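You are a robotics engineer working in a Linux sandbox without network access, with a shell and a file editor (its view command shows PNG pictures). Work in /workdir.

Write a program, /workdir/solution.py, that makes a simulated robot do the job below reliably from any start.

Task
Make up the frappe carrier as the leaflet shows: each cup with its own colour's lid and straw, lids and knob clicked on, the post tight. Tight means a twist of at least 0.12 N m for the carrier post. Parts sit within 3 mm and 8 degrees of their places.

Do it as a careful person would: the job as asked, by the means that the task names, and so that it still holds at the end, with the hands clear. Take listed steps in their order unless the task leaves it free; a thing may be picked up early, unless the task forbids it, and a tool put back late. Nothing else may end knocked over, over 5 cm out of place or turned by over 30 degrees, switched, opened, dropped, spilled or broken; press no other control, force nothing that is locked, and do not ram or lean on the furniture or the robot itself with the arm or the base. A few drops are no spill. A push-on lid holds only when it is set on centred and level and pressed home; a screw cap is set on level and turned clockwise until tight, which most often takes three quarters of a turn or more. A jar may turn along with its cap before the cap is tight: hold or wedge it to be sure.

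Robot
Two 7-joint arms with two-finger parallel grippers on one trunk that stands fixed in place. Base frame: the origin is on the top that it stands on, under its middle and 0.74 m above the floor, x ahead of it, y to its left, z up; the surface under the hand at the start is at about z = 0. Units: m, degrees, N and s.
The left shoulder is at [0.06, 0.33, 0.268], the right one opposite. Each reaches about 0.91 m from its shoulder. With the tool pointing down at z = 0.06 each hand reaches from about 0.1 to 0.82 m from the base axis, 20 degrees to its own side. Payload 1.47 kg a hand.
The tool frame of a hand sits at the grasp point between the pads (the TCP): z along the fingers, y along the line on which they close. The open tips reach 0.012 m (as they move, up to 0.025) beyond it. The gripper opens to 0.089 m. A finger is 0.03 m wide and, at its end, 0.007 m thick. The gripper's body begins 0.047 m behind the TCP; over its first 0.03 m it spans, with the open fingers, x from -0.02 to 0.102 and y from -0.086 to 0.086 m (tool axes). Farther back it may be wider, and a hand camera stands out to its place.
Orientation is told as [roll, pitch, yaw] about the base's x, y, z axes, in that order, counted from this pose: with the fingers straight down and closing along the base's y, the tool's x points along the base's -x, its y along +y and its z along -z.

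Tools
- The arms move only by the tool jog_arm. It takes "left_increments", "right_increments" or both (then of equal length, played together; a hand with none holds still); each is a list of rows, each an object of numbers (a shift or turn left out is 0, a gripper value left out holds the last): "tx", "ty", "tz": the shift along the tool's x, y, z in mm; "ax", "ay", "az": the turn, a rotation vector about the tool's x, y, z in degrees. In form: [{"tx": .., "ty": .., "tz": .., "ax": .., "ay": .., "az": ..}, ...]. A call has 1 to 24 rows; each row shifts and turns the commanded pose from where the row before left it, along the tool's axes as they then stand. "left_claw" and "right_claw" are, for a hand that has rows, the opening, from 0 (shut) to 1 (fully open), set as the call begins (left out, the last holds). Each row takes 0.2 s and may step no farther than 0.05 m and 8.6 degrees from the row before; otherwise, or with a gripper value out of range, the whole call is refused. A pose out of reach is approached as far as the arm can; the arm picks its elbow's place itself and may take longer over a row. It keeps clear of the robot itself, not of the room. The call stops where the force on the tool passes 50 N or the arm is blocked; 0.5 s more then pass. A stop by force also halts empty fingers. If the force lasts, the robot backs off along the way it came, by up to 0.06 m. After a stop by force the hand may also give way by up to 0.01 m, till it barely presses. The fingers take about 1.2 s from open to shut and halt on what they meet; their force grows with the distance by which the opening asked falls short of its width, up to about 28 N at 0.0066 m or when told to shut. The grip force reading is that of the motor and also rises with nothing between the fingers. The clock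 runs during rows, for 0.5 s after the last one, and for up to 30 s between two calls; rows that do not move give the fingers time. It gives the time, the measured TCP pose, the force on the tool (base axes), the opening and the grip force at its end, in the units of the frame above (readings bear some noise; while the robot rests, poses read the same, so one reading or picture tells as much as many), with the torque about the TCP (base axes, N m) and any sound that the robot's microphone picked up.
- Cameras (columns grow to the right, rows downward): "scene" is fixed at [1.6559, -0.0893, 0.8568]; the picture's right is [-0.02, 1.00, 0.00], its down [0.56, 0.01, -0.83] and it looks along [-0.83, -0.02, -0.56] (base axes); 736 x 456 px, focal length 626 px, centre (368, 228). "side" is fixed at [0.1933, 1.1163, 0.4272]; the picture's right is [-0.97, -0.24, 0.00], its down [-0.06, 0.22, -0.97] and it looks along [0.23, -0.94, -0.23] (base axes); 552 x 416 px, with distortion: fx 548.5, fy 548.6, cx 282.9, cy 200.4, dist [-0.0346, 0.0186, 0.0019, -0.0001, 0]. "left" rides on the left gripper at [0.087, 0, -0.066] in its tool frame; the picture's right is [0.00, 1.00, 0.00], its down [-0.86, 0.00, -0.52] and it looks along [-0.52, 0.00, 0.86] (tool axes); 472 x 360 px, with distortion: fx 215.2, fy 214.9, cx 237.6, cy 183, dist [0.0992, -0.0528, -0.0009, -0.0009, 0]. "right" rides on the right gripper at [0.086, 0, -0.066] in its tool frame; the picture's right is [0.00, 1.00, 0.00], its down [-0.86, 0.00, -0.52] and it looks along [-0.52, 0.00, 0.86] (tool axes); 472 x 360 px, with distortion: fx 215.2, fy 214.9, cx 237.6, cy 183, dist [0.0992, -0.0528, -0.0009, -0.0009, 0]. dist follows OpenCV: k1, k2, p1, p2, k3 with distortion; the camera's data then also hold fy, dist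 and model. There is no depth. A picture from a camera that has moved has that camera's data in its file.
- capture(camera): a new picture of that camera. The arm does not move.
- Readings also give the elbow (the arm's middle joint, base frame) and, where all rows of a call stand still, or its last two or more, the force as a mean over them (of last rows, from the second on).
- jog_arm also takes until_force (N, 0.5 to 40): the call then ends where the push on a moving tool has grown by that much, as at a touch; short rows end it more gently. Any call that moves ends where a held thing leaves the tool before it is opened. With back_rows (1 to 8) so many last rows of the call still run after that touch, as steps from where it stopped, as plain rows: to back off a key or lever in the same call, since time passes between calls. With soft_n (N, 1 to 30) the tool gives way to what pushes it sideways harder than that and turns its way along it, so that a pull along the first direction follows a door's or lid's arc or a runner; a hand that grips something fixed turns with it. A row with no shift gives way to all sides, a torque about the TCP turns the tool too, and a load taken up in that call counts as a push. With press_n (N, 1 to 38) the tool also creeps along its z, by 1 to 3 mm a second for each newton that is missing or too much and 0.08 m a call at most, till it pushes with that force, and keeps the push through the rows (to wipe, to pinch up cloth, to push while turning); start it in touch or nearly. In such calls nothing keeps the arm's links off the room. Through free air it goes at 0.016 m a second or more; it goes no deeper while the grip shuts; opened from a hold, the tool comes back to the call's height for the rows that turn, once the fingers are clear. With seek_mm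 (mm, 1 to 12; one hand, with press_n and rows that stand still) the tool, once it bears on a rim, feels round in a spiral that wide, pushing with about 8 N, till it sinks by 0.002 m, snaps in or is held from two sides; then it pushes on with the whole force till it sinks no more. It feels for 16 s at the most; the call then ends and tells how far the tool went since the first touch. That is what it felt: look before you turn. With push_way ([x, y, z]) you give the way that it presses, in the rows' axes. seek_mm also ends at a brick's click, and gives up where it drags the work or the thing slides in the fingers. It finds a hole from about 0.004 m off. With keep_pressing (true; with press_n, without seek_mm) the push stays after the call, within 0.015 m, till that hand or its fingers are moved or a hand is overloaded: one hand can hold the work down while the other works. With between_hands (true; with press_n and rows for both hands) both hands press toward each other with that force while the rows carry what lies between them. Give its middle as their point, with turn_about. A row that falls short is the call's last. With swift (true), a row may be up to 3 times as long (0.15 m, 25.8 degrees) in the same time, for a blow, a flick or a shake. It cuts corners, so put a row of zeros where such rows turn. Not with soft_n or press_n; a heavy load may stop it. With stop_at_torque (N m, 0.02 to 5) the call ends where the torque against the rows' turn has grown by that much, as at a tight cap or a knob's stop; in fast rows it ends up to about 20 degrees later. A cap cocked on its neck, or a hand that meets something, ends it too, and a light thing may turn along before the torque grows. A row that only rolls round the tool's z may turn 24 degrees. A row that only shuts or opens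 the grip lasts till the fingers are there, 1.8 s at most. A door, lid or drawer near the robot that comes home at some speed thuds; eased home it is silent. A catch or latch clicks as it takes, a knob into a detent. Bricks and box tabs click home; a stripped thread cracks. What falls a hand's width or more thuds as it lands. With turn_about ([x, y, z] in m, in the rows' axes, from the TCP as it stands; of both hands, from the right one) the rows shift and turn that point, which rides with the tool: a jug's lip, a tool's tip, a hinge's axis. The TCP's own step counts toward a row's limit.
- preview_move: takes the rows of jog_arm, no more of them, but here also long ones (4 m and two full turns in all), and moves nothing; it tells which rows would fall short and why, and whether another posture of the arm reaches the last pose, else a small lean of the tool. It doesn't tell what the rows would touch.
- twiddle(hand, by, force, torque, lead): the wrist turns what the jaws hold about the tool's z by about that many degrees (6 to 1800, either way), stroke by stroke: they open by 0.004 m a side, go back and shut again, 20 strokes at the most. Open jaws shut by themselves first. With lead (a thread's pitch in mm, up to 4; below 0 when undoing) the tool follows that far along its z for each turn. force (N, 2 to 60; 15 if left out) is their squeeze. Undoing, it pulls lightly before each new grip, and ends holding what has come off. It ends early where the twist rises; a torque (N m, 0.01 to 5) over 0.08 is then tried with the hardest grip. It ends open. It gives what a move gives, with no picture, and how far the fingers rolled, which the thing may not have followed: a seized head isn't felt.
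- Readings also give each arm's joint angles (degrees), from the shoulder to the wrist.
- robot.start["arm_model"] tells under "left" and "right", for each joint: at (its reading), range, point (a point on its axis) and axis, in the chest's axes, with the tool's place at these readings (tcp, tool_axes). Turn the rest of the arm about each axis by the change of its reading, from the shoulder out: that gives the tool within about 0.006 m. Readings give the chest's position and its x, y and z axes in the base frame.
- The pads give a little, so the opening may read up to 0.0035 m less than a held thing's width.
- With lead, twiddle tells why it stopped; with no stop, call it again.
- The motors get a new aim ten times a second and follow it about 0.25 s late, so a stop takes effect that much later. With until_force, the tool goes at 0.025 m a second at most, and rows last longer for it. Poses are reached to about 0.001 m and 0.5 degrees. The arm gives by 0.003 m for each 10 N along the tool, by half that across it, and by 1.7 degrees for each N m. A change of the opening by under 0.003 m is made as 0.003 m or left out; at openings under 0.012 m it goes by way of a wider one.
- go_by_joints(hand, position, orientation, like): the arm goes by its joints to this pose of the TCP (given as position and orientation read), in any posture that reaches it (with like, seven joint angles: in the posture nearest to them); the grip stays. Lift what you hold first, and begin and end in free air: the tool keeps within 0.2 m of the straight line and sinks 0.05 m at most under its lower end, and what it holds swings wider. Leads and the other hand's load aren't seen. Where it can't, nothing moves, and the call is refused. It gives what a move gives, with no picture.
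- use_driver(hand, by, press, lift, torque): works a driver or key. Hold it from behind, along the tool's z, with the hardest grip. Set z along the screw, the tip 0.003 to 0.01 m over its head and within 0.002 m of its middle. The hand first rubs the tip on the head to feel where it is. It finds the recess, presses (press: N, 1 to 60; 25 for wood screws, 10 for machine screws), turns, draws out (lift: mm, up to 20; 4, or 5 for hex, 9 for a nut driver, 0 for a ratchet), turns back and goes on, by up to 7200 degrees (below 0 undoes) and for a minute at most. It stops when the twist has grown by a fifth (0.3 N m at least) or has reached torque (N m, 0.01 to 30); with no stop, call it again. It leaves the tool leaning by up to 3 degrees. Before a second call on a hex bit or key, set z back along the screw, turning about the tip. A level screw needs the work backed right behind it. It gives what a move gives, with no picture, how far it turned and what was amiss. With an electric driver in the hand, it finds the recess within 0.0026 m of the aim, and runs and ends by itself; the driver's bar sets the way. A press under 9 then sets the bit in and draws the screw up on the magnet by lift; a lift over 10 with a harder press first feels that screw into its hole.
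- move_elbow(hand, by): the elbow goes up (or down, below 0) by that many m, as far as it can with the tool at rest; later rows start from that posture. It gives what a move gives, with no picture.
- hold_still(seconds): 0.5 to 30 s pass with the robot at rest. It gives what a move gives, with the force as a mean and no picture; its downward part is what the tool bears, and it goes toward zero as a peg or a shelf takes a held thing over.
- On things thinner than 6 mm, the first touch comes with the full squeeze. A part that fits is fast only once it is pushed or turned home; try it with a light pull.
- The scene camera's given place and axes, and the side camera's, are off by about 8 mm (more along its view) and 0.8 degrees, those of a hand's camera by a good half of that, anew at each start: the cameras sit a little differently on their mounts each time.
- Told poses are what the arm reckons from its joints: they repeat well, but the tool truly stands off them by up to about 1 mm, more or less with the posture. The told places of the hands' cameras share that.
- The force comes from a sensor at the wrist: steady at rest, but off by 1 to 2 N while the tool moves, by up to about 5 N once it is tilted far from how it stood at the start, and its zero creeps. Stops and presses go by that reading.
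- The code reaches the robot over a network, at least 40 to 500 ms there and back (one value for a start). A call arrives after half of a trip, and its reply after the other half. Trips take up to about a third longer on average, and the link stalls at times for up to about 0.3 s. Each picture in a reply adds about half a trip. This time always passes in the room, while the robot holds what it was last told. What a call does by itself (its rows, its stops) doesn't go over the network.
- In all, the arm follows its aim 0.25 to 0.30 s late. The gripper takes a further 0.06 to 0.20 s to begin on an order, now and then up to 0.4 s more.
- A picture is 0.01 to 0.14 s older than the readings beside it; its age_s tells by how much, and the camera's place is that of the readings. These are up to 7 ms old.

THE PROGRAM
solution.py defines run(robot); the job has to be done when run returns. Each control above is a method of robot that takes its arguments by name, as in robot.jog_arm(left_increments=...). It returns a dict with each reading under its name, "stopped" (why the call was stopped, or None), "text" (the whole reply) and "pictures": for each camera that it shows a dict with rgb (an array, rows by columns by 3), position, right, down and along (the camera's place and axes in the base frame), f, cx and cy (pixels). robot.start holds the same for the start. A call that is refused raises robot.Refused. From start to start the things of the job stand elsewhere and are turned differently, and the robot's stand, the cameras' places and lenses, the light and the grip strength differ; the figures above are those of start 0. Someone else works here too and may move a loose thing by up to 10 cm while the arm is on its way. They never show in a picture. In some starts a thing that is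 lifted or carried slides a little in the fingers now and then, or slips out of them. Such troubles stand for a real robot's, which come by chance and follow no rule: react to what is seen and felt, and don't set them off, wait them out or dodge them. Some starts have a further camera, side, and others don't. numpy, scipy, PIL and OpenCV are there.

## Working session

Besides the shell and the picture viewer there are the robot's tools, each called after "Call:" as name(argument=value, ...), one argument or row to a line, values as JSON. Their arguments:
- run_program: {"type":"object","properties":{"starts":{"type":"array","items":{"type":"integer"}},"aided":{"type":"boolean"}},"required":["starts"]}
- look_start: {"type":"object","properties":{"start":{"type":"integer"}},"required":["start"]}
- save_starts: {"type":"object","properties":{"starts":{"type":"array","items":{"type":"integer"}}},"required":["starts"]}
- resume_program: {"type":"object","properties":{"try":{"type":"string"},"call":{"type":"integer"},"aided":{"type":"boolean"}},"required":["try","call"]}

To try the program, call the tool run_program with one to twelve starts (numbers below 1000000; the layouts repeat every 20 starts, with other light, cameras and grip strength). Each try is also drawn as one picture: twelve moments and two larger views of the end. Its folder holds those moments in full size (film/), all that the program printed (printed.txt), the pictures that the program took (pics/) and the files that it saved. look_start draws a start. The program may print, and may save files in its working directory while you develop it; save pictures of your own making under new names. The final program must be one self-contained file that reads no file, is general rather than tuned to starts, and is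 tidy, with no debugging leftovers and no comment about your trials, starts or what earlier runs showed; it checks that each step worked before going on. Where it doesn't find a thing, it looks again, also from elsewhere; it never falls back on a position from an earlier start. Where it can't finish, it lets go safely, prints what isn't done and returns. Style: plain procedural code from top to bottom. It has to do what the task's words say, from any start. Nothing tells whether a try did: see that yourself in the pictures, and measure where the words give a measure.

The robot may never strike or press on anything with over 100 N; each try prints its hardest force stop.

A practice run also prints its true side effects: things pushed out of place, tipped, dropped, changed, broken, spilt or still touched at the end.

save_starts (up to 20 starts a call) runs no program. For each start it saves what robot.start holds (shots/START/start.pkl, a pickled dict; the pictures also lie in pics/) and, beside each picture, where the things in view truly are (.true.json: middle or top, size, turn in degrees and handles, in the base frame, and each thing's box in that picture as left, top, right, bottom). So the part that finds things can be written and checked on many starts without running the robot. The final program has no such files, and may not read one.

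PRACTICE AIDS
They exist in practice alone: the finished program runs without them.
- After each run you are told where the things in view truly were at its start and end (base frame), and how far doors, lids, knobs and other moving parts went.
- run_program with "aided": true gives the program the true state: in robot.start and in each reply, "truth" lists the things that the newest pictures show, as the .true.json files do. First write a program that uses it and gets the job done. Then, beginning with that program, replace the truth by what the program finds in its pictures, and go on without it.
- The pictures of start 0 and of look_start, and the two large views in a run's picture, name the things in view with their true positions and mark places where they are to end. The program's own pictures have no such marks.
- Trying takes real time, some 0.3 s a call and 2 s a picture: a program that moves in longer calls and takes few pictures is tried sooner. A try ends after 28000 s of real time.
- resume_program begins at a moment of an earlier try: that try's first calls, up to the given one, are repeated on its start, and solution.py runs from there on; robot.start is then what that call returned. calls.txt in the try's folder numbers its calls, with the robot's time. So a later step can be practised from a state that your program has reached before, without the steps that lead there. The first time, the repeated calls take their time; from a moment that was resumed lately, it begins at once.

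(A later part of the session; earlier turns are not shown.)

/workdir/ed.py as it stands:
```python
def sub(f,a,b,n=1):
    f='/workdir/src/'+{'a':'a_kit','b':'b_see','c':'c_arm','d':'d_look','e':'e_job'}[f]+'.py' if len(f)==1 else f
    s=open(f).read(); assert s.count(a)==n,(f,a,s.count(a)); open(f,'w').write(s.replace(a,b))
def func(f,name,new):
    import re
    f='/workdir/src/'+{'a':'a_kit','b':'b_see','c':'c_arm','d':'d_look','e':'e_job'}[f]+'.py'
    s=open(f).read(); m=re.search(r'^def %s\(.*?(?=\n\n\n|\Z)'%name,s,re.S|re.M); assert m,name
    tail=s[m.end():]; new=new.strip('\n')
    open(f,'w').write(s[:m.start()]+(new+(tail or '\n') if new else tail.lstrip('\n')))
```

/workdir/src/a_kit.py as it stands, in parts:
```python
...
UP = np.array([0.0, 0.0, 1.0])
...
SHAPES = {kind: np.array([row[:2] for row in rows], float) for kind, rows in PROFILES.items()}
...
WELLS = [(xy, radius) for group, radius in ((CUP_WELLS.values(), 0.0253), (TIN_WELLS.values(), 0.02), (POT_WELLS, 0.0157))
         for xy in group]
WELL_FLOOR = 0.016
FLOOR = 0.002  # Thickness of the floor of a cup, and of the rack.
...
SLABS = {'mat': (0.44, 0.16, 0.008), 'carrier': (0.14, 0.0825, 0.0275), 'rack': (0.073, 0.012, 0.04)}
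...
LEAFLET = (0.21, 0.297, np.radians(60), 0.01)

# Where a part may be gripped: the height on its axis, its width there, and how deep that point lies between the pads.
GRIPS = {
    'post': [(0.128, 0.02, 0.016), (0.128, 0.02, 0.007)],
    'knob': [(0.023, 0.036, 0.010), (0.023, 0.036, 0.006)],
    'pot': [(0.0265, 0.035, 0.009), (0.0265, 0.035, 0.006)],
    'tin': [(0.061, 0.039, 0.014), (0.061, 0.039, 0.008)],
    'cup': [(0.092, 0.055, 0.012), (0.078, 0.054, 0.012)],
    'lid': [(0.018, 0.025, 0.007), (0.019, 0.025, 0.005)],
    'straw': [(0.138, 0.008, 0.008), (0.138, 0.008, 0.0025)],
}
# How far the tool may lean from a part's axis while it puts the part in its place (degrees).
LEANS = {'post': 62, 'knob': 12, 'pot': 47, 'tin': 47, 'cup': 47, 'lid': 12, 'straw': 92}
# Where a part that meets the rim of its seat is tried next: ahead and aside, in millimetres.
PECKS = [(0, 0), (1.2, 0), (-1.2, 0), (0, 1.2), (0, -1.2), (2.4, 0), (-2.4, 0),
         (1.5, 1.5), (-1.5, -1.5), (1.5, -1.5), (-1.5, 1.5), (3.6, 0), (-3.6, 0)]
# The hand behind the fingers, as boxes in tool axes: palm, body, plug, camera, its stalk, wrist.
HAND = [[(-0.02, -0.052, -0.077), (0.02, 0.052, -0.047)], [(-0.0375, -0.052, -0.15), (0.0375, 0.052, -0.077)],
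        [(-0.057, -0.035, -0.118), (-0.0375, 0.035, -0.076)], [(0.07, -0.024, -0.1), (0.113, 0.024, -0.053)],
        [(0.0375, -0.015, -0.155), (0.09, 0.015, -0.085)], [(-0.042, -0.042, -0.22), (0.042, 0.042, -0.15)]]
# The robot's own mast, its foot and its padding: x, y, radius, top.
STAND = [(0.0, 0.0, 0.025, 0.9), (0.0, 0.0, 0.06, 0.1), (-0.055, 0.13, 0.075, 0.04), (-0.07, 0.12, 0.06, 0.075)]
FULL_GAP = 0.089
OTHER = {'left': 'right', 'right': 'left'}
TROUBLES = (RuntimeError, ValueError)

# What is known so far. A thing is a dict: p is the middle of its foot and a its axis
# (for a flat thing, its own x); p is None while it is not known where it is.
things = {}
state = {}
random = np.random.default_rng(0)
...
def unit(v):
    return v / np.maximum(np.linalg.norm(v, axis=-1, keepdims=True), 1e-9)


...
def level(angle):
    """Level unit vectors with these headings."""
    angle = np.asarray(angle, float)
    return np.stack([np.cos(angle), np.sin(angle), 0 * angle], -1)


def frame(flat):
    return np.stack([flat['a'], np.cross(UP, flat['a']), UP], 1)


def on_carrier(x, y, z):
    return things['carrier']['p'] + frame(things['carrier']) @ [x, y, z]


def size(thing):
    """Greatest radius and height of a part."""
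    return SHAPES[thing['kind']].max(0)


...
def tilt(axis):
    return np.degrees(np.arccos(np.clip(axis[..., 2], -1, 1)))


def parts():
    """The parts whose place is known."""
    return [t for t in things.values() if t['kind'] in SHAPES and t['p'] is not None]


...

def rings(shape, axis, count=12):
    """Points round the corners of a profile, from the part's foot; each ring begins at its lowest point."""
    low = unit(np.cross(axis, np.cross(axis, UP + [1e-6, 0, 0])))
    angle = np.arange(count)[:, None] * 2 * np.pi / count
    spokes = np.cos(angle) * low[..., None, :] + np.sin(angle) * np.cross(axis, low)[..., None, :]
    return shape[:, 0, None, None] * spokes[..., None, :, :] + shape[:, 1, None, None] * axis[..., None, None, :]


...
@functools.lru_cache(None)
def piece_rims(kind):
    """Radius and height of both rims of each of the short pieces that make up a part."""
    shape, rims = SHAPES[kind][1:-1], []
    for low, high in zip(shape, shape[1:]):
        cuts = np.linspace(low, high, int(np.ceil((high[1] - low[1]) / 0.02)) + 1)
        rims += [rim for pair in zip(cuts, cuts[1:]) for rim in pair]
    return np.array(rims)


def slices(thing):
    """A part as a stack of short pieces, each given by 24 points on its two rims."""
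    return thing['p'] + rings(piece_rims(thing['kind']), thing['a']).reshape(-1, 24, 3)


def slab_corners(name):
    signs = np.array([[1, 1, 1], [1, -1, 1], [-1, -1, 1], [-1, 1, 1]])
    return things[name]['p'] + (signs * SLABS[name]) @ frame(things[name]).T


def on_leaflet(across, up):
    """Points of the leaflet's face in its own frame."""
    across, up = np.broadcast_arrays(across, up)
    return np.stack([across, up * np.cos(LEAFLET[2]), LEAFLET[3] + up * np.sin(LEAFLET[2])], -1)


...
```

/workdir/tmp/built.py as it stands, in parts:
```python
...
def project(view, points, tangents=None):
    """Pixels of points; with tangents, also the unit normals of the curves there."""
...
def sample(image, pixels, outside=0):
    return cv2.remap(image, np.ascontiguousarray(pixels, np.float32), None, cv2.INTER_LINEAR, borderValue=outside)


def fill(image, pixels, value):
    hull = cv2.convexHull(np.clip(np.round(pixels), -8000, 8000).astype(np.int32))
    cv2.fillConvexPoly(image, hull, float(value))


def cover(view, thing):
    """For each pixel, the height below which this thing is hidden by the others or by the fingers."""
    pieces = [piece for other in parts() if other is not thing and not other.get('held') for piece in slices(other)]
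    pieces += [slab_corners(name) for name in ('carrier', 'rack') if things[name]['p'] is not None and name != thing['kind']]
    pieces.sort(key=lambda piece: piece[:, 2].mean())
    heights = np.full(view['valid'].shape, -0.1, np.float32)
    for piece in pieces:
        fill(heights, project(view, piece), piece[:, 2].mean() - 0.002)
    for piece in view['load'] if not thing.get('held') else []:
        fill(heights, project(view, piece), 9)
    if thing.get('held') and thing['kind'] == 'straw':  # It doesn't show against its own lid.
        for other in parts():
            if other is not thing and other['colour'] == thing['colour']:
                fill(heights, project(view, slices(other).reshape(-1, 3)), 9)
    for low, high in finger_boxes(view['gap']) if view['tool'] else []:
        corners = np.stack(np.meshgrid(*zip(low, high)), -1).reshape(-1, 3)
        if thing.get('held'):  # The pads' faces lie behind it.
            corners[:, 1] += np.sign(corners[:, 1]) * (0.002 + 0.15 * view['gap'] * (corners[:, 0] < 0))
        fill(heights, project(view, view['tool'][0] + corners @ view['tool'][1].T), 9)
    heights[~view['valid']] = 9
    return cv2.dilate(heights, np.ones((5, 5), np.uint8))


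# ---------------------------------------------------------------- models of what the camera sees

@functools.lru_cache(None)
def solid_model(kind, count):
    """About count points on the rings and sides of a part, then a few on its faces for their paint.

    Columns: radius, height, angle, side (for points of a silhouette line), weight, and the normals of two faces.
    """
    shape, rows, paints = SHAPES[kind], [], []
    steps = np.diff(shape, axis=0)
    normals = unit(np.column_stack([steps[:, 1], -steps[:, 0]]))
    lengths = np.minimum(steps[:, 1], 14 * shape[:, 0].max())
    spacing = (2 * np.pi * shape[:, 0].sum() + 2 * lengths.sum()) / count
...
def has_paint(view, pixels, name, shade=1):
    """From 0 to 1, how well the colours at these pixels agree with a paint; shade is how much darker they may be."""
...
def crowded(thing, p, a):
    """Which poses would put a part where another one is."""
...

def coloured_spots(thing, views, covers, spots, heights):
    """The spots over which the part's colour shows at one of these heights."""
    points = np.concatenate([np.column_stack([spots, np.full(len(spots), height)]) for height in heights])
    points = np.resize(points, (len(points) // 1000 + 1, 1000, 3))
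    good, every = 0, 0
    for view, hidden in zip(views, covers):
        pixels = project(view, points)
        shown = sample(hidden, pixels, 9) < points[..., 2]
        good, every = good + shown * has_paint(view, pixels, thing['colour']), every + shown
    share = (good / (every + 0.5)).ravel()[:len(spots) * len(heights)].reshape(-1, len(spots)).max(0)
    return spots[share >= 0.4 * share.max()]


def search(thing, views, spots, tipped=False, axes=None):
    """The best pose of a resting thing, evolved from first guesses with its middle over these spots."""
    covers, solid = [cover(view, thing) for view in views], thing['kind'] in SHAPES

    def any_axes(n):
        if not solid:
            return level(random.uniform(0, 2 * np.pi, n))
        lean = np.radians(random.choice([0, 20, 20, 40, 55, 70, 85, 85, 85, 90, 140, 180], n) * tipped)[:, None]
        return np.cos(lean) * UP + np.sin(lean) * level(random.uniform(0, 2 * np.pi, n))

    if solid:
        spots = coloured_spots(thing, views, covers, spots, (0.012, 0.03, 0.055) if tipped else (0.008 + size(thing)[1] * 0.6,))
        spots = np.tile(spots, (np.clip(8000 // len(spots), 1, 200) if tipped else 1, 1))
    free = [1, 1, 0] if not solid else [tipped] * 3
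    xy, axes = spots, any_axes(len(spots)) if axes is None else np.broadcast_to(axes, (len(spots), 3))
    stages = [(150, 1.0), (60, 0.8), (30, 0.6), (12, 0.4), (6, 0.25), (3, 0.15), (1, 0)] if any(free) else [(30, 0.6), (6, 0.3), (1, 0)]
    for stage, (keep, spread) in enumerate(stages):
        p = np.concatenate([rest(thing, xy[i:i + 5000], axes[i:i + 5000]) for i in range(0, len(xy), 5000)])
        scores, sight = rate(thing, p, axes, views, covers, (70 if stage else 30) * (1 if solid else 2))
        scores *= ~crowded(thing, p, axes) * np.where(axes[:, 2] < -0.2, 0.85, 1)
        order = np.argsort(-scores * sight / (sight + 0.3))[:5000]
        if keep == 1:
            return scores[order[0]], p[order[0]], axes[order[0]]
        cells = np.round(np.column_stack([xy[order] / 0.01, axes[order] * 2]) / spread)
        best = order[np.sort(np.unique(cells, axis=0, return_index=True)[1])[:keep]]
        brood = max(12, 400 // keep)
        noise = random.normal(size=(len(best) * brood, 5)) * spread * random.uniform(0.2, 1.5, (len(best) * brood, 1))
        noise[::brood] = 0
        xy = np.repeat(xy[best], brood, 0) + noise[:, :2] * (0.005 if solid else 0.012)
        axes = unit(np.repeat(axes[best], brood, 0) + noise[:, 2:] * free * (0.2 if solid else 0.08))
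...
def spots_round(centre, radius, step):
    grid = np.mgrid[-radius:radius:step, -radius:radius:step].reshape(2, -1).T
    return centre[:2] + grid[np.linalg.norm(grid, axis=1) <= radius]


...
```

```bash
cd /workdir; cat mk.py wrap.py ed.py dev.py fake.py L; ls runs | tail -30; ls tmp
```

```text
import sys; sys.path.insert(0,'/workdir')
import dev
src=dev.build(); compile(src,'x','exec')
if sys.argv[1:]==['final']: open('/workdir/solution.py','w').write(src)
else:
    extra=open(sys.argv[1]).read() if sys.argv[1:] else 'entry=None\n'
    open('/workdir/solution.py','w').write("import sys\nsys.path.insert(0,'/workdir')\nimport wrap\nSRC="+repr(src)+"\n"+extra+"def run(robot):\n    wrap.run_logged(robot,SRC,entry)\n")
# dev wrapper: runs the built program with logging (not part of the final program)
import os
os.environ['OMP_NUM_THREADS']=os.environ['OPENBLAS_NUM_THREADS']='1'
import copy,sys,time,pickle,traceback,types,builtins
sys.path.insert(0,'/workdir')
import numpy as np, cv2
cv2.setNumThreads(1)
import dev
def make(src):
    M=types.ModuleType('main'); open('built.py','w').write(src); exec(compile(src,'built.py','exec'),M.__dict__); return M
def run_logged(robot,src,entry=None):
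    M=make(src); TX=open('texts.txt','w',buffering=1); SN=[]; M.log=lambda *a: log(*a); F=open('log.txt','w',buffering=1); D={'depth':0,'truth':[],'n':0,'t0':time.time(),'view':None}
    def log(*a): print(f"{D['n']:4d} {M.state.get('reply',{}).get('clock',0):6.1f}"+' '*D['depth'],*a,file=F)
    def short(x):
        if isinstance(x,dict): return x.get('name') or 'v%s'%x.get('number')
        if isinstance(x,np.ndarray): return str(x.round(4).tolist()) if x.size<=3 else '..'
        if isinstance(x,(tuple,list)): return '('+','.join(short(y) for y in x[:4])+')'
        if isinstance(x,(float,np.floating)): return '%.4f'%x
        return str(x)
    class R:
        start=robot.start; Refused=robot.Refused
        def __getattr__(s,name):
            def f(**k):
                try: r=getattr(robot,name)(**k)
                finally: D['n']+=1
                if name=='capture': D['truth']=r.get('truth',[]) or []; return r
                TX.write('%d %s\n'%(D['n'],' | '.join(l for l in r['text'].split('\n') if not l.startswith(('left_','right_','chest','clock')))))
                h=M.state['hand']; rows=k.get(h+'_increments')
                log('>',name,len(rows) if rows else '',{a:round(b,2) for a,b in k.items() if isinstance(b,(int,float))} or '',r[h+'_position'],r[h+'_orientation'],'gap',r[h+'_finger_gap'],'F',r[h+'_contact_force'],'q',[round(x) for x in r[h+'_joint angles']],r.get('heard') or '',('STOP '+r['stopped']) if r['stopped'] else '')
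                return r
            return f
    def err(t):
        if t['p'] is None or t['kind'] not in M.SHAPES: return ''
        q=dev.true_for(M,t,D['truth']) if D['truth'] else None
        o=f"p {t['p'].round(4)} tilt {M.tilt(t['a']):.1f}"
        if t.get('held'): o+=f" held {(t['held'][0]*1000).round(1)} {np.degrees(np.arctan2(-t['held'][1][0],-t['held'][1][2])):.1f}"
        return o+(f" ERR {((M.middle(t)-q['centre'])*1000).round(1)} true tilt {q['tilt']}" if q else '')
    def wrap(name,pic=False):
        g=getattr(M,name)
        def f(*a,**k):
            if name not in QUIET: log(name,*[short(x) for x in a[:2]])
            if pic or name=='look_at': pre=copy.deepcopy((M.things,M.state['mount'],M.state['white'],M.state['fixtures']))
            D['depth']+=1; t0=time.process_time()
            try: r=g(*a,**k)
            finally: D['depth']-=1
            t=a[0] if a and isinstance(a[0],dict) and 'kind' in a[0] else None; extra=''
            if name=='look': D['view']=r; D['vn']=D['n']; D['k']=D.get('k',0)+1; return r
            if pic and D['view'] is not None and D['view']['tool']:
                v=D['view']; c=t or M.things['carrier']
                if c['p'] is not None: extra='m %.2f/%.1f v%d'%(*M.match(c,[v]),v['number'])
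                if name=='measure_carrier': extra+=f" c {c['p'][:2].round(4)} {np.degrees(np.arctan2(c['a'][1],c['a'][0])):.2f}"
                SN.append(dict(what=name,name=c['name'],n=D['vn'],k=D['k'],number=v['number'],hand=v['hand'],tool=v['tool'],gap=v['gap'],pre=pre,truth=D['truth'])); pickle.dump(SN,open('snaps.pkl','wb'))
                cv2.imwrite('v%03d.jpg'%v['number'],dev.draw(M,v,M.things.values(),2),[1,88])
            log('=',name,short(r),t['name'] if t else '',err(t) if t else '',extra,'cpu %.1f'%(time.process_time()-t0) if time.process_time()-t0>2 else '')
            if name=='survey':
                log('mount',{h:(m*1000).round(1).tolist() for h,m in M.state['mount'].items()},M.state['white'])
                try: D['truth']=D['all']
                except KeyError: pass
                for x in M.things.values(): log('  ',x['name'],'%.2f'%x.get('score',0),err(x) or short((x['p'],x['a'])))
            if name in('survey','bring'):
                keep={k:v for k,v in M.state.items() if k not in('robot','views','reply')}
                pickle.dump((M.things,keep),open('state_%d.pkl'%D['n'],'wb'))
                if name=='bring': log('CHECKPOINT',D['n'],t['name'])
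            return r
        setattr(M,name,f)
    QUIET={'look','adopt','measure_grip','measure_carrier','plan','measure_seat','sits','locate','find'}
    for n in 'survey seek take plan set_down line_up lower press press_knob sits calibrate give_up tighten put_in recover bring adopt look look_at find'.split():
        if hasattr(M,n): wrap(n)
    for n in 'locate measure_grip measure_carrier measure_seat'.split(): wrap(n,True)
    D['all']=robot.start.get('truth') or []
    def pr(*a): log('PRINT',*a); builtins.print(*a)
    M.print=pr
    try: (entry or (lambda M,r:M.run(r)))(M,R())
    except Exception: log(traceback.format_exc()); builtins.print(traceback.format_exc()[-600:])
    log('END cpu %.0f real %.0f'%(time.process_time(),time.time()-D['t0']))
def sub(f,a,b,n=1):
    f='/workdir/src/'+{'a':'a_kit','b':'b_see','c':'c_arm','d':'d_look','e':'e_job'}[f]+'.py' if len(f)==1 else f
    s=open(f).read(); assert s.count(a)==n,(f,a,s.count(a)); open(f,'w').write(s.replace(a,b))
def func(f,name,new):
    import re
    f='/workdir/src/'+{'a':'a_kit','b':'b_see','c':'c_arm','d':'d_look','e':'e_job'}[f]+'.py'
    s=open(f).read(); m=re.search(r'^def %s\(.*?(?=\n\n\n|\Z)'%name,s,re.S|re.M); assert m,name
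    tail=s[m.end():]; new=new.strip('\n')
    open(f,'w').write(s[:m.start()]+(new+(tail or '\n') if new else tail.lstrip('\n')))
import sys,glob,pickle,time,types,json
sys.path.insert(0,'/workdir')
import numpy as np, cv2
from tools import sheet,truth,start
np.set_printoptions(precision=4,suppress=True,linewidth=200)
def build():
    return ''.join(open(f).read() for f in sorted(glob.glob('/workdir/src/[a-z]_*.py')))
def load():
    src=build(); open('/workdir/tmp/built.py','w').write(src)
    M=types.ModuleType('main'); exec(compile(src,'/workdir/tmp/built.py','exec'),M.__dict__); return M
def tool_of(M,pic):
    C=np.stack([pic['right'],pic['down'],pic['along']],1)
    s,c=np.sin(np.radians(31)),np.cos(np.radians(31))
    Ct=np.array([[0,1,0],[-c,0,-s],[-s,0,c]]).T
    R=C@Ct.T
    return np.array(pic['position'])-R@[0.086,0,-0.066],R
def survey_views(M,run):
    return [M.make_view(h,r['pictures'][h],tool_of(M,r['pictures'][h]) if h!='scene' else None,0.0887) for h,r in pickle.load(open(f'/workdir/runs/{run}/log.pkl','rb')) if h!='left']
def draw(M,view,ths,sc=2,cov=None):
    o=cv2.resize(np.clip(view['image'][:,:,::-1]*1.2,0,255).astype(np.uint8),None,fx=sc,fy=sc,interpolation=cv2.INTER_CUBIC)
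    for t in ths:
        if t['p'] is None or t['kind']=='rack': continue
        X,T,w,paints=M.outline(t['kind'],t['p'][None],t['a'][None],M.camera(view)[0],120 if t['kind'] in M.SHAPES else 300)
        uv=M.project(view,X); hid=M.sample(M.cover(view,t),uv,9)[0]<X[0,:,2]
        for (x,y),k,h in zip(uv[0,:-len(paints)],w[0],hid):
            if k>0 and abs(x)<2000 and abs(y)<2000: cv2.circle(o,(int(round((x+0.5)*sc-0.5)),int(round((y+0.5)*sc-0.5))),1 if sc>2 else 0,(0,255,0) if h else (255,0,255),-1)
    if cov is not None:
        m=cv2.resize((M.cover(view,cov)>5).astype(np.uint8),None,fx=sc,fy=sc); o[cv2.morphologyEx(m,cv2.MORPH_GRADIENT,np.ones((2,2)))>0]=(0,255,255)
    return o
def true_for(M,t,T):
    key={'cup':t['colour']+' frappe cup','straw':t['colour']+' drinking straw','pot':'milk portion pot','tin':t['name'],'knob':'carrying knob','post':'carrier post'}.get(t['kind'])
    c=[x for x in T if x['name']==key]
    if not c or t['p'] is None: return None
    return min(c,key=lambda x:np.linalg.norm(x['centre']-M.middle(t)))
def pic_of(run,n,hand='right'):
    from PIL import Image
    import os
    f=sorted([x for x in glob.glob(f'/workdir/runs/{run}/pics/*.png') if not os.path.basename(x).startswith('000')],key=lambda x:int(os.path.basename(x).split('_')[0]))[n-1]
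    d=json.load(open(f[:-3]+'json')); d['rgb']=np.array(Image.open(f).convert('RGB')); return d
def snaps(run): return pickle.load(open(f'/workdir/runs/{run}/snaps.pkl','rb'))
def restore(M,run,s):
    import copy
    th,mount,white,fx=copy.deepcopy(s['pre']); M.things.clear(); M.things.update(th); M.state.update(mount=mount,white=white,fixtures=fx,hand=s['hand'])
    v=M.make_view(s['hand'],pic_of(run,s.get('k',s['number']),s['hand']),s['tool'],s['gap']); v['number']=s['number']
    for t in M.parts():
        if t.get('held'): v['load']=M.slices(t)
    return v
def all_views(M,run,upto=99):
    import os
    n=len([x for x in glob.glob(f'/workdir/runs/{run}/pics/*.png') if not os.path.basename(x).startswith('000')]); out=[]
    for k in range(2,min(n,upto)+1):
        p=pic_of(run,k)
        if p['rgb'].shape[1]!=472: continue
        v=M.make_view('right',p,tool_of(M,p),0.0887); v['number']=k; out.append(v)
    return out
def load_state(M,run,which=0):
    f=sorted(glob.glob(f'/workdir/runs/{run}/state_*.pkl'),key=lambda x:int(x.split('_')[-1][:-4]))[which]
    th,st=pickle.load(open(f,'rb')); M.things.clear(); M.things.update(th); M.state.update(st)
# kinematic stand-in for offline planning tests
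from dev import *
class Fake:
    class Refused(Exception): pass
    def __init__(s,n): s.start=start(n)
def setup(M,s):
    import os
    r=Fake(s)
    if os.path.exists(f'/workdir/tmp/su{s}.pkl'):
        th,st=pickle.load(open(f'/workdir/tmp/su{s}.pkl','rb')); M.things.clear(); M.things.update(th); M.state.update(st)
        M.state.update(fixtures=list(M.STAND)); T=truth(s)
        for t in M.things.values():
            if t['kind'] in('straw','tin','knob'):
                q=true_for(M,t,T); t['a']=M.UP; t['p']=np.array(q['centre'])-[0,0,M.size(t)[1]/2]
        P=np.array([t['p'] for t in M.things.values() if t['kind']=='straw'])*[1,1,0]; M.things['rack'].update(p=P.mean(0),a=M.unit(P[1]-P[3]))
    else: load_state(M,f'010_start{s}')
    M.state.update(robot=r,reply=r.start,hand='right',count=0,views=[],barred=[])
def plan_all(M):
    o=''
    for kind in ('post','knob','pot','tin','cup','lid','straw'):
        for t in [t for t in M.things.values() if t['kind']==kind and not t.get('placed')]:
            o+=f" | {t['name'][0]}{kind}"
            for k in range(5):
                if t['p'] is None: o+=' NONE'; break
                for M.state['hand'] in ('right','left'):
                    w=M.plan(t)
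                    if w: break
                if not w: o+=' FAIL'; break
                p,R,w,stop=w
                a=t['a']@R; o+=f" {'L'*(M.state['hand']=='left')}t{M.tilt(-R[:,2]):.0f}/{np.degrees(np.arctan2(-a[0],-a[2])):.0f}"
                if not stop: break
                t['p'],t['a']=stop; o+=f" >{t['p'][:2].round(2)}{M.tilt(t['a']):.0f}"
            t['p'],t['a'],t['placed']=M.goal(t)[0],M.UP,True
    return o
if __name__=='__main__':
    M=load()
    for s in map(int,sys.argv[1:]):
        setup(M,s); t0=time.time()
        if s==13: M.things['leaflet'].update(p=np.array([0.5052,-0.409,0]),a=M.level(2.4392))
        print(s,plan_all(M),round(time.time()-t0),flush=True)
#!/bin/bash
# L run from to : compact log
awk -v a=${2:-0} -v b=${3:-99999} '$1+0>=a && $1+0<=b' /workdir/runs/$1/log.txt | grep -v "= adopt\|= find" | sed -e 's/(right hand)//; s/; the commanded.*//; s/the force on the tool //; s/changed by as much as was asked/touch/; s/stopped in //; s/right_claw/claw/; s/jog_arm/j/; s/until_force/uf/; s/true tilt/tt/; s/, /,/g; s/  */ /g; s/ q \[[^]]*\]//' | cut -c1-${W:-190}
006_start2
006_start4
006_start5
006_start6
006_start7
006_start8
007_start0
007_start3
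008_start0
008_start11
008_start14
008_start16
008_start3
008_start9
009_start0
010_start0
010_start11
010_start14
010_start16
010_start3
010_start9
011_start5
012_start21
012_start22
012_start23
012_start24
012_start25
012_start26
012_start27
012_start33
a.png
b.png
built.py
c1.py
c2.py
c3.py
cal.pkl
cal6.py
col.py
e1.py
e2.py
g1.py
g2.py
g3.py
g4.py
g5.py
g6.py
g7.py
h1.py
h2.py
h3.py
h4.py
h5.py
leaf.py
mos.py
o1
o2
p1.py
s1.png
s1.py
s13.png
scenes0.png
scenes12.png
scenes16.png
scenes4.png
scenes8.png
src_ctx4
st1.pkl
st12.pkl
st13.pkl
st15.pkl
st18.pkl
st19.pkl
st2.pkl
st4.pkl
st5.pkl
st6.pkl
st7.pkl
st8.pkl
su1.pkl
su12.pkl
su13.pkl
su15.pkl
su18.pkl
su19.pkl
su2.pkl
su4.pkl
su5.pkl
su6.pkl
su7.pkl
su8.pkl
t2.py
t3.py
t4.py
t5.py
v1.py
v2.py
v3.py
v4.py
v5.py
z.png
```

View /workdir/start0/pics/000_scene.png

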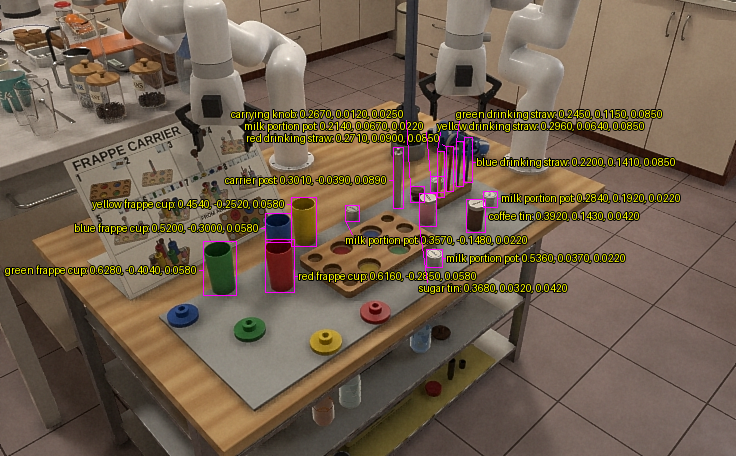

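```bash
cd /workdir; cp -r src tmp/src_ctx6; cat tmp/g5.py; cat tmp/e1.py; ls runs/012_start23 | grep -v "^v\|state_"; export OMP_NUM_THREADS=1 OPENBLAS_NUM_THREADS=1; cat tmp/s1.py | head -30; grep -h "slipped" runs/012_*/log.txt | grep PRINT
```

```text
# measure_grip from perturbed priors: error of the foot (mm, level) against the truth
from dev import *
import copy,collections
M=load(); rng=np.random.default_rng(1); R=collections.defaultdict(list)
for run in sys.argv[1:]:
  seen=collections.Counter()
  for s in snaps(run):
    if s['what']=='measure_grip':
        seen[s['name']]+=1
        if seen[s['name']]>3: continue
        v=restore(M,run,s); t=M.things[s['name']]; place,turn=s['tool']
        q=true_for(M,t,s['truth'])
        if q and q['tilt']<1 and t['kind']=='straw': t['p']=np.array(q['centre'])-M.UP*M.size(t)[1]/2; t['a']=M.UP
        p0,a0=t['p'],t['a']; m=M.measure_grip(t,v); ref=t['p'],t['a']
        o=f"{run} {s['number']} {t['name']} {m:.2f} moved {((ref[0]-p0)@turn*1000).round(1)} err {((M.middle(t)-q['centre'])@turn*1000).round(1) if q else ''} |"
        piv=place+turn[:,2]*0.015
        for dx,dz,sw in ((0,-.005,0),(0,-.01,0),(0,0,.12),(0,0,-.12),(.003,-.004,0)):
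            S=M.turned(sw*turn[:,1]); t['p']=piv+S@(ref[0]-piv)+turn@[dx,0,dz]; t['a']=S@ref[1]
            M.measure_grip(t,v); e=(t['p']-ref[0])*1000; o+=' %.1f/%.0f'%(np.hypot(*e[:2]),e[2])
        print(o,flush=True)
def entry(M,robot):
    import os
    s=int(os.getcwd().split('start')[-1])
    order={0:['post','knob','red cup','red lid','red straw'],3:['red cup','red lid','red straw','green cup','green lid','green straw'],9:['milk pot 1','milk pot 3','sugar tin','coffee tin','post'],
      11:['post','knob','milk pot 1','milk pot 4'],14:['blue cup','blue lid','blue straw','yellow cup','yellow lid'],16:['sugar tin','milk pot 2','yellow cup','yellow lid','yellow straw']}[s]
    bring=M.bring; done=[]
    def b(t):
        if not done:
            done.append(1)
            for n in order:
                if not bring(M.things[n]): break
        return False
    M.bring=b; M.run(robot)
built.py
calls.txt
film
film.png
log.txt
pics
printed.txt
snaps.pkl
solution.py
texts.txt
# true in-hand changes between successive measure_grip snapshots
from dev import *
M=load()
for run in sys.argv[1:]:
  last=None
  for s in snaps(run):
    if s['what']=='locate': last=None
    if s['what']!='measure_grip': continue
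    t=s['pre'][0][s['name']]; q=true_for(M,t,s['truth']); place,turn=s['tool']
    if not q: continue
    now=(np.array(q['centre'])-place)@turn
    if last is not None and last[0]==s['name'] and np.linalg.norm(now-last[1])>0.002:
        print(run[4:],s['n'],'v%d'%s['number'],s['name'],'tool',((now-last[1])*1000).round(0),'world',(turn@(now-last[1])*1000).round(0),'tilt true',q['tilt'],'believed %.0f'%M.tilt(t['a']))
    last=s['name'],now
 127  389.0  PRINT milk pot 2: the milk pot 2 slipped out of the fingers
 401  964.1  PRINT red cup: the red cup slipped out of the fingers
 319  801.9  PRINT yellow cup: the yellow cup slipped out of the fingers
 591 1449.3  PRINT green straw: the green straw slipped out of the fingers
  61  265.8  PRINT knob: the knob slipped out of the fingers
 470 1217.1  PRINT blue lid: the blue lid slipped out of the fingers
 139  391.2  PRINT milk pot 3: the milk pot 3 slipped out of the fingers
 405  932.2  PRINT green cup: the green cup slipped out of the fingers
 454 1048.6  PRINT green cup: the green cup slipped out of the fingers
 599 1361.4  PRINT green lid: the green lid slipped out of the fingers
```

```bash
cd /workdir; export OMP_NUM_THREADS=1 OPENBLAS_NUM_THREADS=1; python3 - <<'E'
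import re,glob,collections,numpy as np
R=collections.defaultdict(list)
for f in glob.glob('runs/012_*/log.txt'):
    for l in open(f):
        m=re.search(r'= (locate|measure_grip|measure_seat) (\S+) .*?(post|knob|pot|tin|cup|lid|straw).* m (\d\.\d+)/',l)
        if m: R[m[1],m[3]].append(float(m[4]))
        m=re.search(r'^\s*\d+\s+[\d.]+\s+(?:\w+ )*?(post|knob|pot|tin|cup|lid|straw)(?: \d)? (\d\.\d\d) p ',l)
        if m: R['survey',m[1]].append(float(m[2]))
for k in sorted(R): print(k,len(R[k]),np.sort(R[k])[:4],np.percentile(R[k],[10,50,90]).round(2))
E
python3 tmp/s1.py 012_start21 012_start25 012_start26 012_start27 012_start33 012_start23 2>&1 | cut -c1-170
```

```text
('locate', 'cup') 54 [0.39 0.47 0.69 0.72] [0.76 0.83 0.87]
('locate', 'knob') 16 [0.43 0.6  0.65 0.65] [0.62 0.7  0.76]
('locate', 'lid') 36 [0.67 0.69 0.7  0.7 ] [0.72 0.76 0.81]
('locate', 'post') 22 [0.29 0.31 0.46 0.5 ] [0.46 0.62 0.71]
('locate', 'pot') 51 [0.53 0.53 0.59 0.63] [0.64 0.78 0.85]
('locate', 'straw') 26 [0.59 0.73 0.73 0.75] [0.74 0.82 0.86]
('locate', 'tin') 29 [0.14 0.21 0.44 0.47] [0.46 0.69 0.76]
('measure_grip', 'cup') 69 [0.44 0.57 0.61 0.61] [0.66 0.72 0.77]
('measure_grip', 'knob') 25 [0.44 0.51 0.57 0.59] [0.58 0.67 0.72]
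('measure_grip', 'lid') 64 [0.51 0.51 0.52 0.53] [0.58 0.64 0.7 ]
('measure_grip', 'post') 20 [0.53 0.54 0.57 0.6 ] [0.57 0.63 0.68]
('measure_grip', 'pot') 80 [0.28 0.34 0.37 0.43] [0.58 0.7  0.78]
('measure_grip', 'straw') 49 [0.65 0.67 0.67 0.68] [0.68 0.71 0.78]
('measure_grip', 'tin') 29 [0.54 0.55 0.56 0.58] [0.58 0.65 0.74]
('measure_seat', 'cup') 27 [0.72 0.74 0.76 0.78] [0.77 0.81 0.84]
('measure_seat', 'knob') 7 [0.66 0.71 0.72 0.72] [0.69 0.72 0.75]
('measure_seat', 'lid') 24 [0.61 0.62 0.64 0.66] [0.65 0.7  0.75]
('measure_seat', 'post') 7 [0.63 0.64 0.67 0.69] [0.64 0.69 0.72]
('measure_seat', 'pot') 28 [0.46 0.82 0.83 0.84] [0.84 0.89 0.91]
('measure_seat', 'straw') 29 [0.28 0.3  0.36 0.41] [0.4  0.53 0.63]
('measure_seat', 'tin') 14 [0.59 0.64 0.66 0.67] [0.65 0.7  0.77]
('survey', 'cup') 32 [0.65 0.68 0.69 0.71] [0.71 0.84 0.87]
('survey', 'knob') 8 [0.62 0.66 0.67 0.68] [0.65 0.68 0.72]
('survey', 'lid') 32 [0.62 0.65 0.67 0.68] [0.68 0.71 0.75]
('survey', 'post') 8 [0.59 0.64 0.64 0.64] [0.62 0.65 0.67]
('survey', 'pot') 32 [0.61 0.63 0.63 0.65] [0.65 0.72 0.75]
('survey', 'straw') 32 [0.52 0.54 0.55 0.56] [0.56 0.6  0.67]
('survey', 'tin') 16 [0.58 0.6  0.6  0.61] [0.6  0.67 0.77]
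start21 102 v27 post tool [-1. -1.  5.] world [-1. -5. -1.] tilt true 177 believed 0
start25 271 v61 milk pot 4 tool [-1.  1.  2.] world [-1.  1. -2.] tilt true 1 believed 0
start27 204 v49 milk pot 3 tool [ 0. -0.  6.] world [-0. -0. -6.] tilt true 3 believed 0
start27 249 v60 milk pot 4 tool [ 0. -1.  2.] world [-1. -0. -2.] tilt true 7 believed 0
start27 286 v68 coffee tin tool [ 0. -0.  3.] world [-0.  0. -3.] tilt true 1 believed 0
start33 363 v83 red cup tool [ 0. -2. -1.] world [2. 0. 1.] tilt true 0 believed 0
start33 432 v102 green cup tool [ 1. -2. -0.] world [ 1. -2.  0.] tilt true 87 believed 88
start33 498 v121 blue cup tool [-1. -2.  1.] world [ 2. -2.  0.] tilt true 2 believed 0
```

```bash
cd /workdir; cat > tmp/ed1.py <<'E'
import sys; sys.path.insert(0,'/workdir')
from ed import *
import re
# ---- kit
s=open('/workdir/src/a_kit.py').read()
i=s.index("# Where a part may be gripped"); j=s.index("# The hand behind the fingers")
s=s[:i]+'''# Where a part may be gripped: the height on its axis, its width there, and how deep that point lies between the pads.
# The first two grips serve to put it in its place, the others only to turn it over or to get it out of a tight spot.
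GRIPS = {
    'post': [(0.128, 0.02, 0.016), (0.128, 0.02, 0.007), (0.08, 0.02, 0.007), (0.03, 0.02, 0.007)],
    'knob': [(0.023, 0.036, 0.010), (0.023, 0.036, 0.006), (0.005, 0.021, 0.005)],
    'pot': [(0.0265, 0.035, 0.009), (0.0265, 0.035, 0.006), (0.005, 0.03, 0.006), (0.019, 0.035, 0.004)],
    'tin': [(0.061, 0.039, 0.014), (0.061, 0.039, 0.008), (0.032, 0.037, 0.008), (0.008, 0.037, 0.008)],
    'cup': [(0.092, 0.055, 0.012), (0.078, 0.054, 0.012), (0.05, 0.052, 0.01), (0.01, 0.048, 0.01)],
    'lid': [(0.018, 0.025, 0.007), (0.019, 0.025, 0.005), (0.0045, 0.06, 0.003)],
    'straw': [(0.138, 0.008, 0.008), (0.138, 0.008, 0.0025), *[(height, 0.008, 0.0025) for height in (0.11, 0.075, 0.04, 0.012)]],
}
# How far the tool may lean from a part's axis while it puts the part in its place (degrees).
LEANS = {'post': 62, 'knob': 12, 'pot': 47, 'tin': 47, 'cup': 47, 'lid': 12, 'straw': 92}
# How a part may be left on the way, the most useful first: its tilt as it is let go and once it has settled, and how far it sinks.
RELEASES = {
    'post': [(0, 0, 0), (90, 90, 0)],
    'knob': [(0, 0, 0), (68, 68, 0), (90, 68, 0), (180, 180, 0)],
    'pot': [(0, 0, 0), (83, 83, 0), (22, 0, 0), (105, 83, 0), (180, 180, 0)],
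    'tin': [(0, 0, 0), (89, 89, 0), (180, 180, 0)],
    'cup': [(0, 0, 0), (87.5, 87.5, 0), (180, 180, 0)],
    'lid': [(0, 0, 0), (40, 0, 0), (58, 0, 0.022), (180, 180, 0)],
    'straw': [(90, 90, 0)],
}
# How far off a part may be and still go into its seat, and how wide the chamfer round the seat is.
SEATS = {'post': (0.001, 0.001), 'knob': (0.0005, 0.002), 'pot': (0.0013, 0.002), 'tin': (0.0013, 0.002),
         'cup': (0.0018, 0.002), 'lid': (0.0013, 0), 'straw': (0.0019, 0)}
# The least score of a part in its place that leaves no doubt.
PLAIN = {'post': 0.55, 'knob': 0.55, 'pot': 0.7, 'tin': 0.55, 'cup': 0.65, 'lid': 0.55, 'straw': 0.4}
'''+s[j:]
open('/workdir/src/a_kit.py','w').write(s)
func('a','ground','')
func('a','rest','')
sub('a','def piece_rims(kind):','def piece_rims(kind, step):')
sub('a','(high[1] - low[1]) / 0.02','(high[1] - low[1]) / step')
sub('a',"piece_rims(thing['kind']), thing['a']","piece_rims(thing['kind'], 0.02), thing['a']")
func('b','fill','')
open('/workdir/src/a_kit.py','a').write('''

def fill(image, pixels, value):
    hull = cv2.convexHull(np.clip(np.round(pixels), -8000, 8000).astype(np.int32))
    cv2.fillConvexPoly(image, hull, float(value))


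def cells(points):
    """Where points lie on a height map, whose cells are 2 mm wide."""
    return (points[..., :2] + np.float32([0.3, 1.0])) / np.float32(0.002)


def height_at(heights, points):
    """What a height map holds under rows of points."""
    return cv2.remap(heights, np.ascontiguousarray(cells(points), np.float32), None, cv2.INTER_NEAREST)


def disc(x, y, radius, height):
    return [x, y, height] + radius * level(np.arange(16) * np.pi / 8)


def height_map(skip, columns=(), leaflet_margin=0.0):
    """The height of all known things but one, and of some columns (x, y, radius, top)."""
    base = [slab_corners(name) for name in ('mat', 'carrier') if things[name]['p'] is not None]
    base += [disc(*on_carrier(*well, 0)[:2], radius, WELL_FLOOR) for well, radius in WELLS if things['carrier']['p'] is not None]
    pieces = [piece for other in parts() if other is not skip and not other.get('held') for piece in slices(other)]
    pieces += [disc(*column) for column in columns] + ([slab_corners('rack')] if things['rack']['p'] is not None else [])
    leaflet = things['leaflet']
    for up in np.linspace(0, LEAFLET[1], 40) if leaflet['p'] is not None else []:
        strip = on_leaflet(np.array([-1, 1, 1, -1]) * LEAFLET[0], [up, up, LEAFLET[1] + 0.01, LEAFLET[1] + 0.01])
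        strip[:, 2] = strip[0, 2] + leaflet_margin
        pieces.append(leaflet['p'] + strip @ frame(leaflet).T)
    layers = np.zeros((2, 900, 750), np.float32)
    for layer, group in zip(layers, (base, sorted(pieces, key=lambda piece: piece[:, 2].max()))):
        for piece in group:
            fill(layer, cells(piece), piece[:, 2].max())
    return layers.max(0)


def relief(thing):
    """The height of what a thing could rest on, drawn a little slim so that it may also lean against it."""
    return cv2.erode(height_map(thing, leaflet_margin=-0.008), np.ones((3, 3), np.uint8))


def rest(thing, xy, axes, floor):
    """The foot points of a thing that rests on a height map with these axes and its middle over these points."""
    if thing['kind'] not in SHAPES:
        return np.column_stack([xy, np.zeros(len(xy))])
    foot = xy - axes[:, :2] * size(thing)[1] / 2
    rims = rings(np.unique(piece_rims(thing['kind'], 0.011), axis=0), axes, 4).reshape(len(xy), -1, 3)
    height = (height_at(floor, foot[:, None] + rims[..., :2]) - rims[..., 2]).max(1)
    racked = (thing['kind'] == 'straw') & (axes[:, 2] > 0.98)
    return np.column_stack([foot, np.where(racked, SLABS['mat'][2] + FLOOR, height)])


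def would_tip(thing, xy, axes, floor):
    """In which of these resting poses a part would sink by leaning more or less."""
    half, steeper = size(thing)[1] / 2, unit(np.cross(axes, np.cross(UP, axes)))
    now, *others = [rest(thing, xy, a, floor)[:, 2] + half * a[:, 2] for a in (unit(axes + k * steeper) for k in (0, 0.2, -0.2))]
    return (np.minimum(*others) < now - 0.012 * np.hypot(size(thing)[0], half)) & (tilt(axes) > 10)
''')
sub('a','''def rings(shape, axis, count=12):''','''def rings(shape, axis, count=12):''')
# ---- see
func('b','crowded','')
func('b','coloured_spots','''
def coloured_spots(thing, views, covers, spots, floor, heights):
    """The spots over which the part's colour shows at one of these heights above the floor."""
    rows = np.resize(spots, (len(spots) // 1000 + 1, 1000, 2))
    points = np.concatenate([np.dstack([rows, height_at(floor, rows) + height]) for height in heights])
    good, every = 0, 0
    for view, hidden in zip(views, covers):
        pixels = project(view, points)
        shown = sample(hidden, pixels, 9) < points[..., 2]
        good, every = good + shown * has_paint(view, pixels, thing['colour']), every + shown
    share = (good / (every + 0.5)).reshape(len(heights), -1).max(0)[:len(spots)]
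    return spots[share >= 0.4 * share.max()]
''')
sub('b',"""    covers, solid = [cover(view, thing) for view in views], thing['kind'] in SHAPES
""","""    covers, solid, floor = [cover(view, thing) for view in views], thing['kind'] in SHAPES, relief(thing)
""")
sub('b',"spots, (0.012, 0.03, 0.055) if tipped else (0.008 + size(thing)[1] * 0.6,))","spots, floor, (0.005, 0.022, 0.047, 0.07) if tipped else (size(thing)[1] * 0.6,))")
sub('b',"""rest(thing, xy[i:i + 5000], axes[i:i + 5000]) for""","""rest(thing, xy[i:i + 5000], axes[i:i + 5000], floor) for""")
sub('b',"""        scores *= ~crowded(thing, p, axes) * np.where(axes[:, 2] < -0.2, 0.85, 1)
        order = np.argsort(-scores * sight / (sight + 0.3))[:5000]
""","""        if tipped and stage:
            scores *= np.where(would_tip(thing, xy, axes, floor), 0.8, 1)
        order = np.argsort(-scores * sight / (sight + 0.3))[:5000]
""")
sub('b',"[0, 20, 20, 40, 55, 70, 85, 85, 85, 90, 140, 180]","[0, 20, 20, 40, 55, 70, 85, 85, 85, 90, 90, 105, 140, 180]")
func('b','find','''
def find(thing, views, spots, sure=0.75):
    """The score and the best pose of a part over these spots; standing is tried first, and preferred."""
    best = search(thing, views, spots)
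    for where in (spots_round(best[1], 0.016, 0.004), spots[::2]):
        if best[0] < sure:
            other = search(thing, views, where, True)
            best = other if other[0] > best[0] + 0.03 and tilt(other[2]) > 6 else best
    return best
''')
E
python3 tmp/ed1.py && cat tmp/v5.py | head -30; ls runs | grep -c 006; ls runs/006_start0 | head
```

```text
import sys; sys.path.insert(0,'/workdir')
from tools import *
ims=[cv2.resize(bgr(start(s)['pictures']['scene']),(400,248),interpolation=cv2.INTER_AREA) for s in range(20)]
sheet(ims,'tmp/a.png',4)
12ls: cannot access 'runs/006_start0': No such file or directory
```

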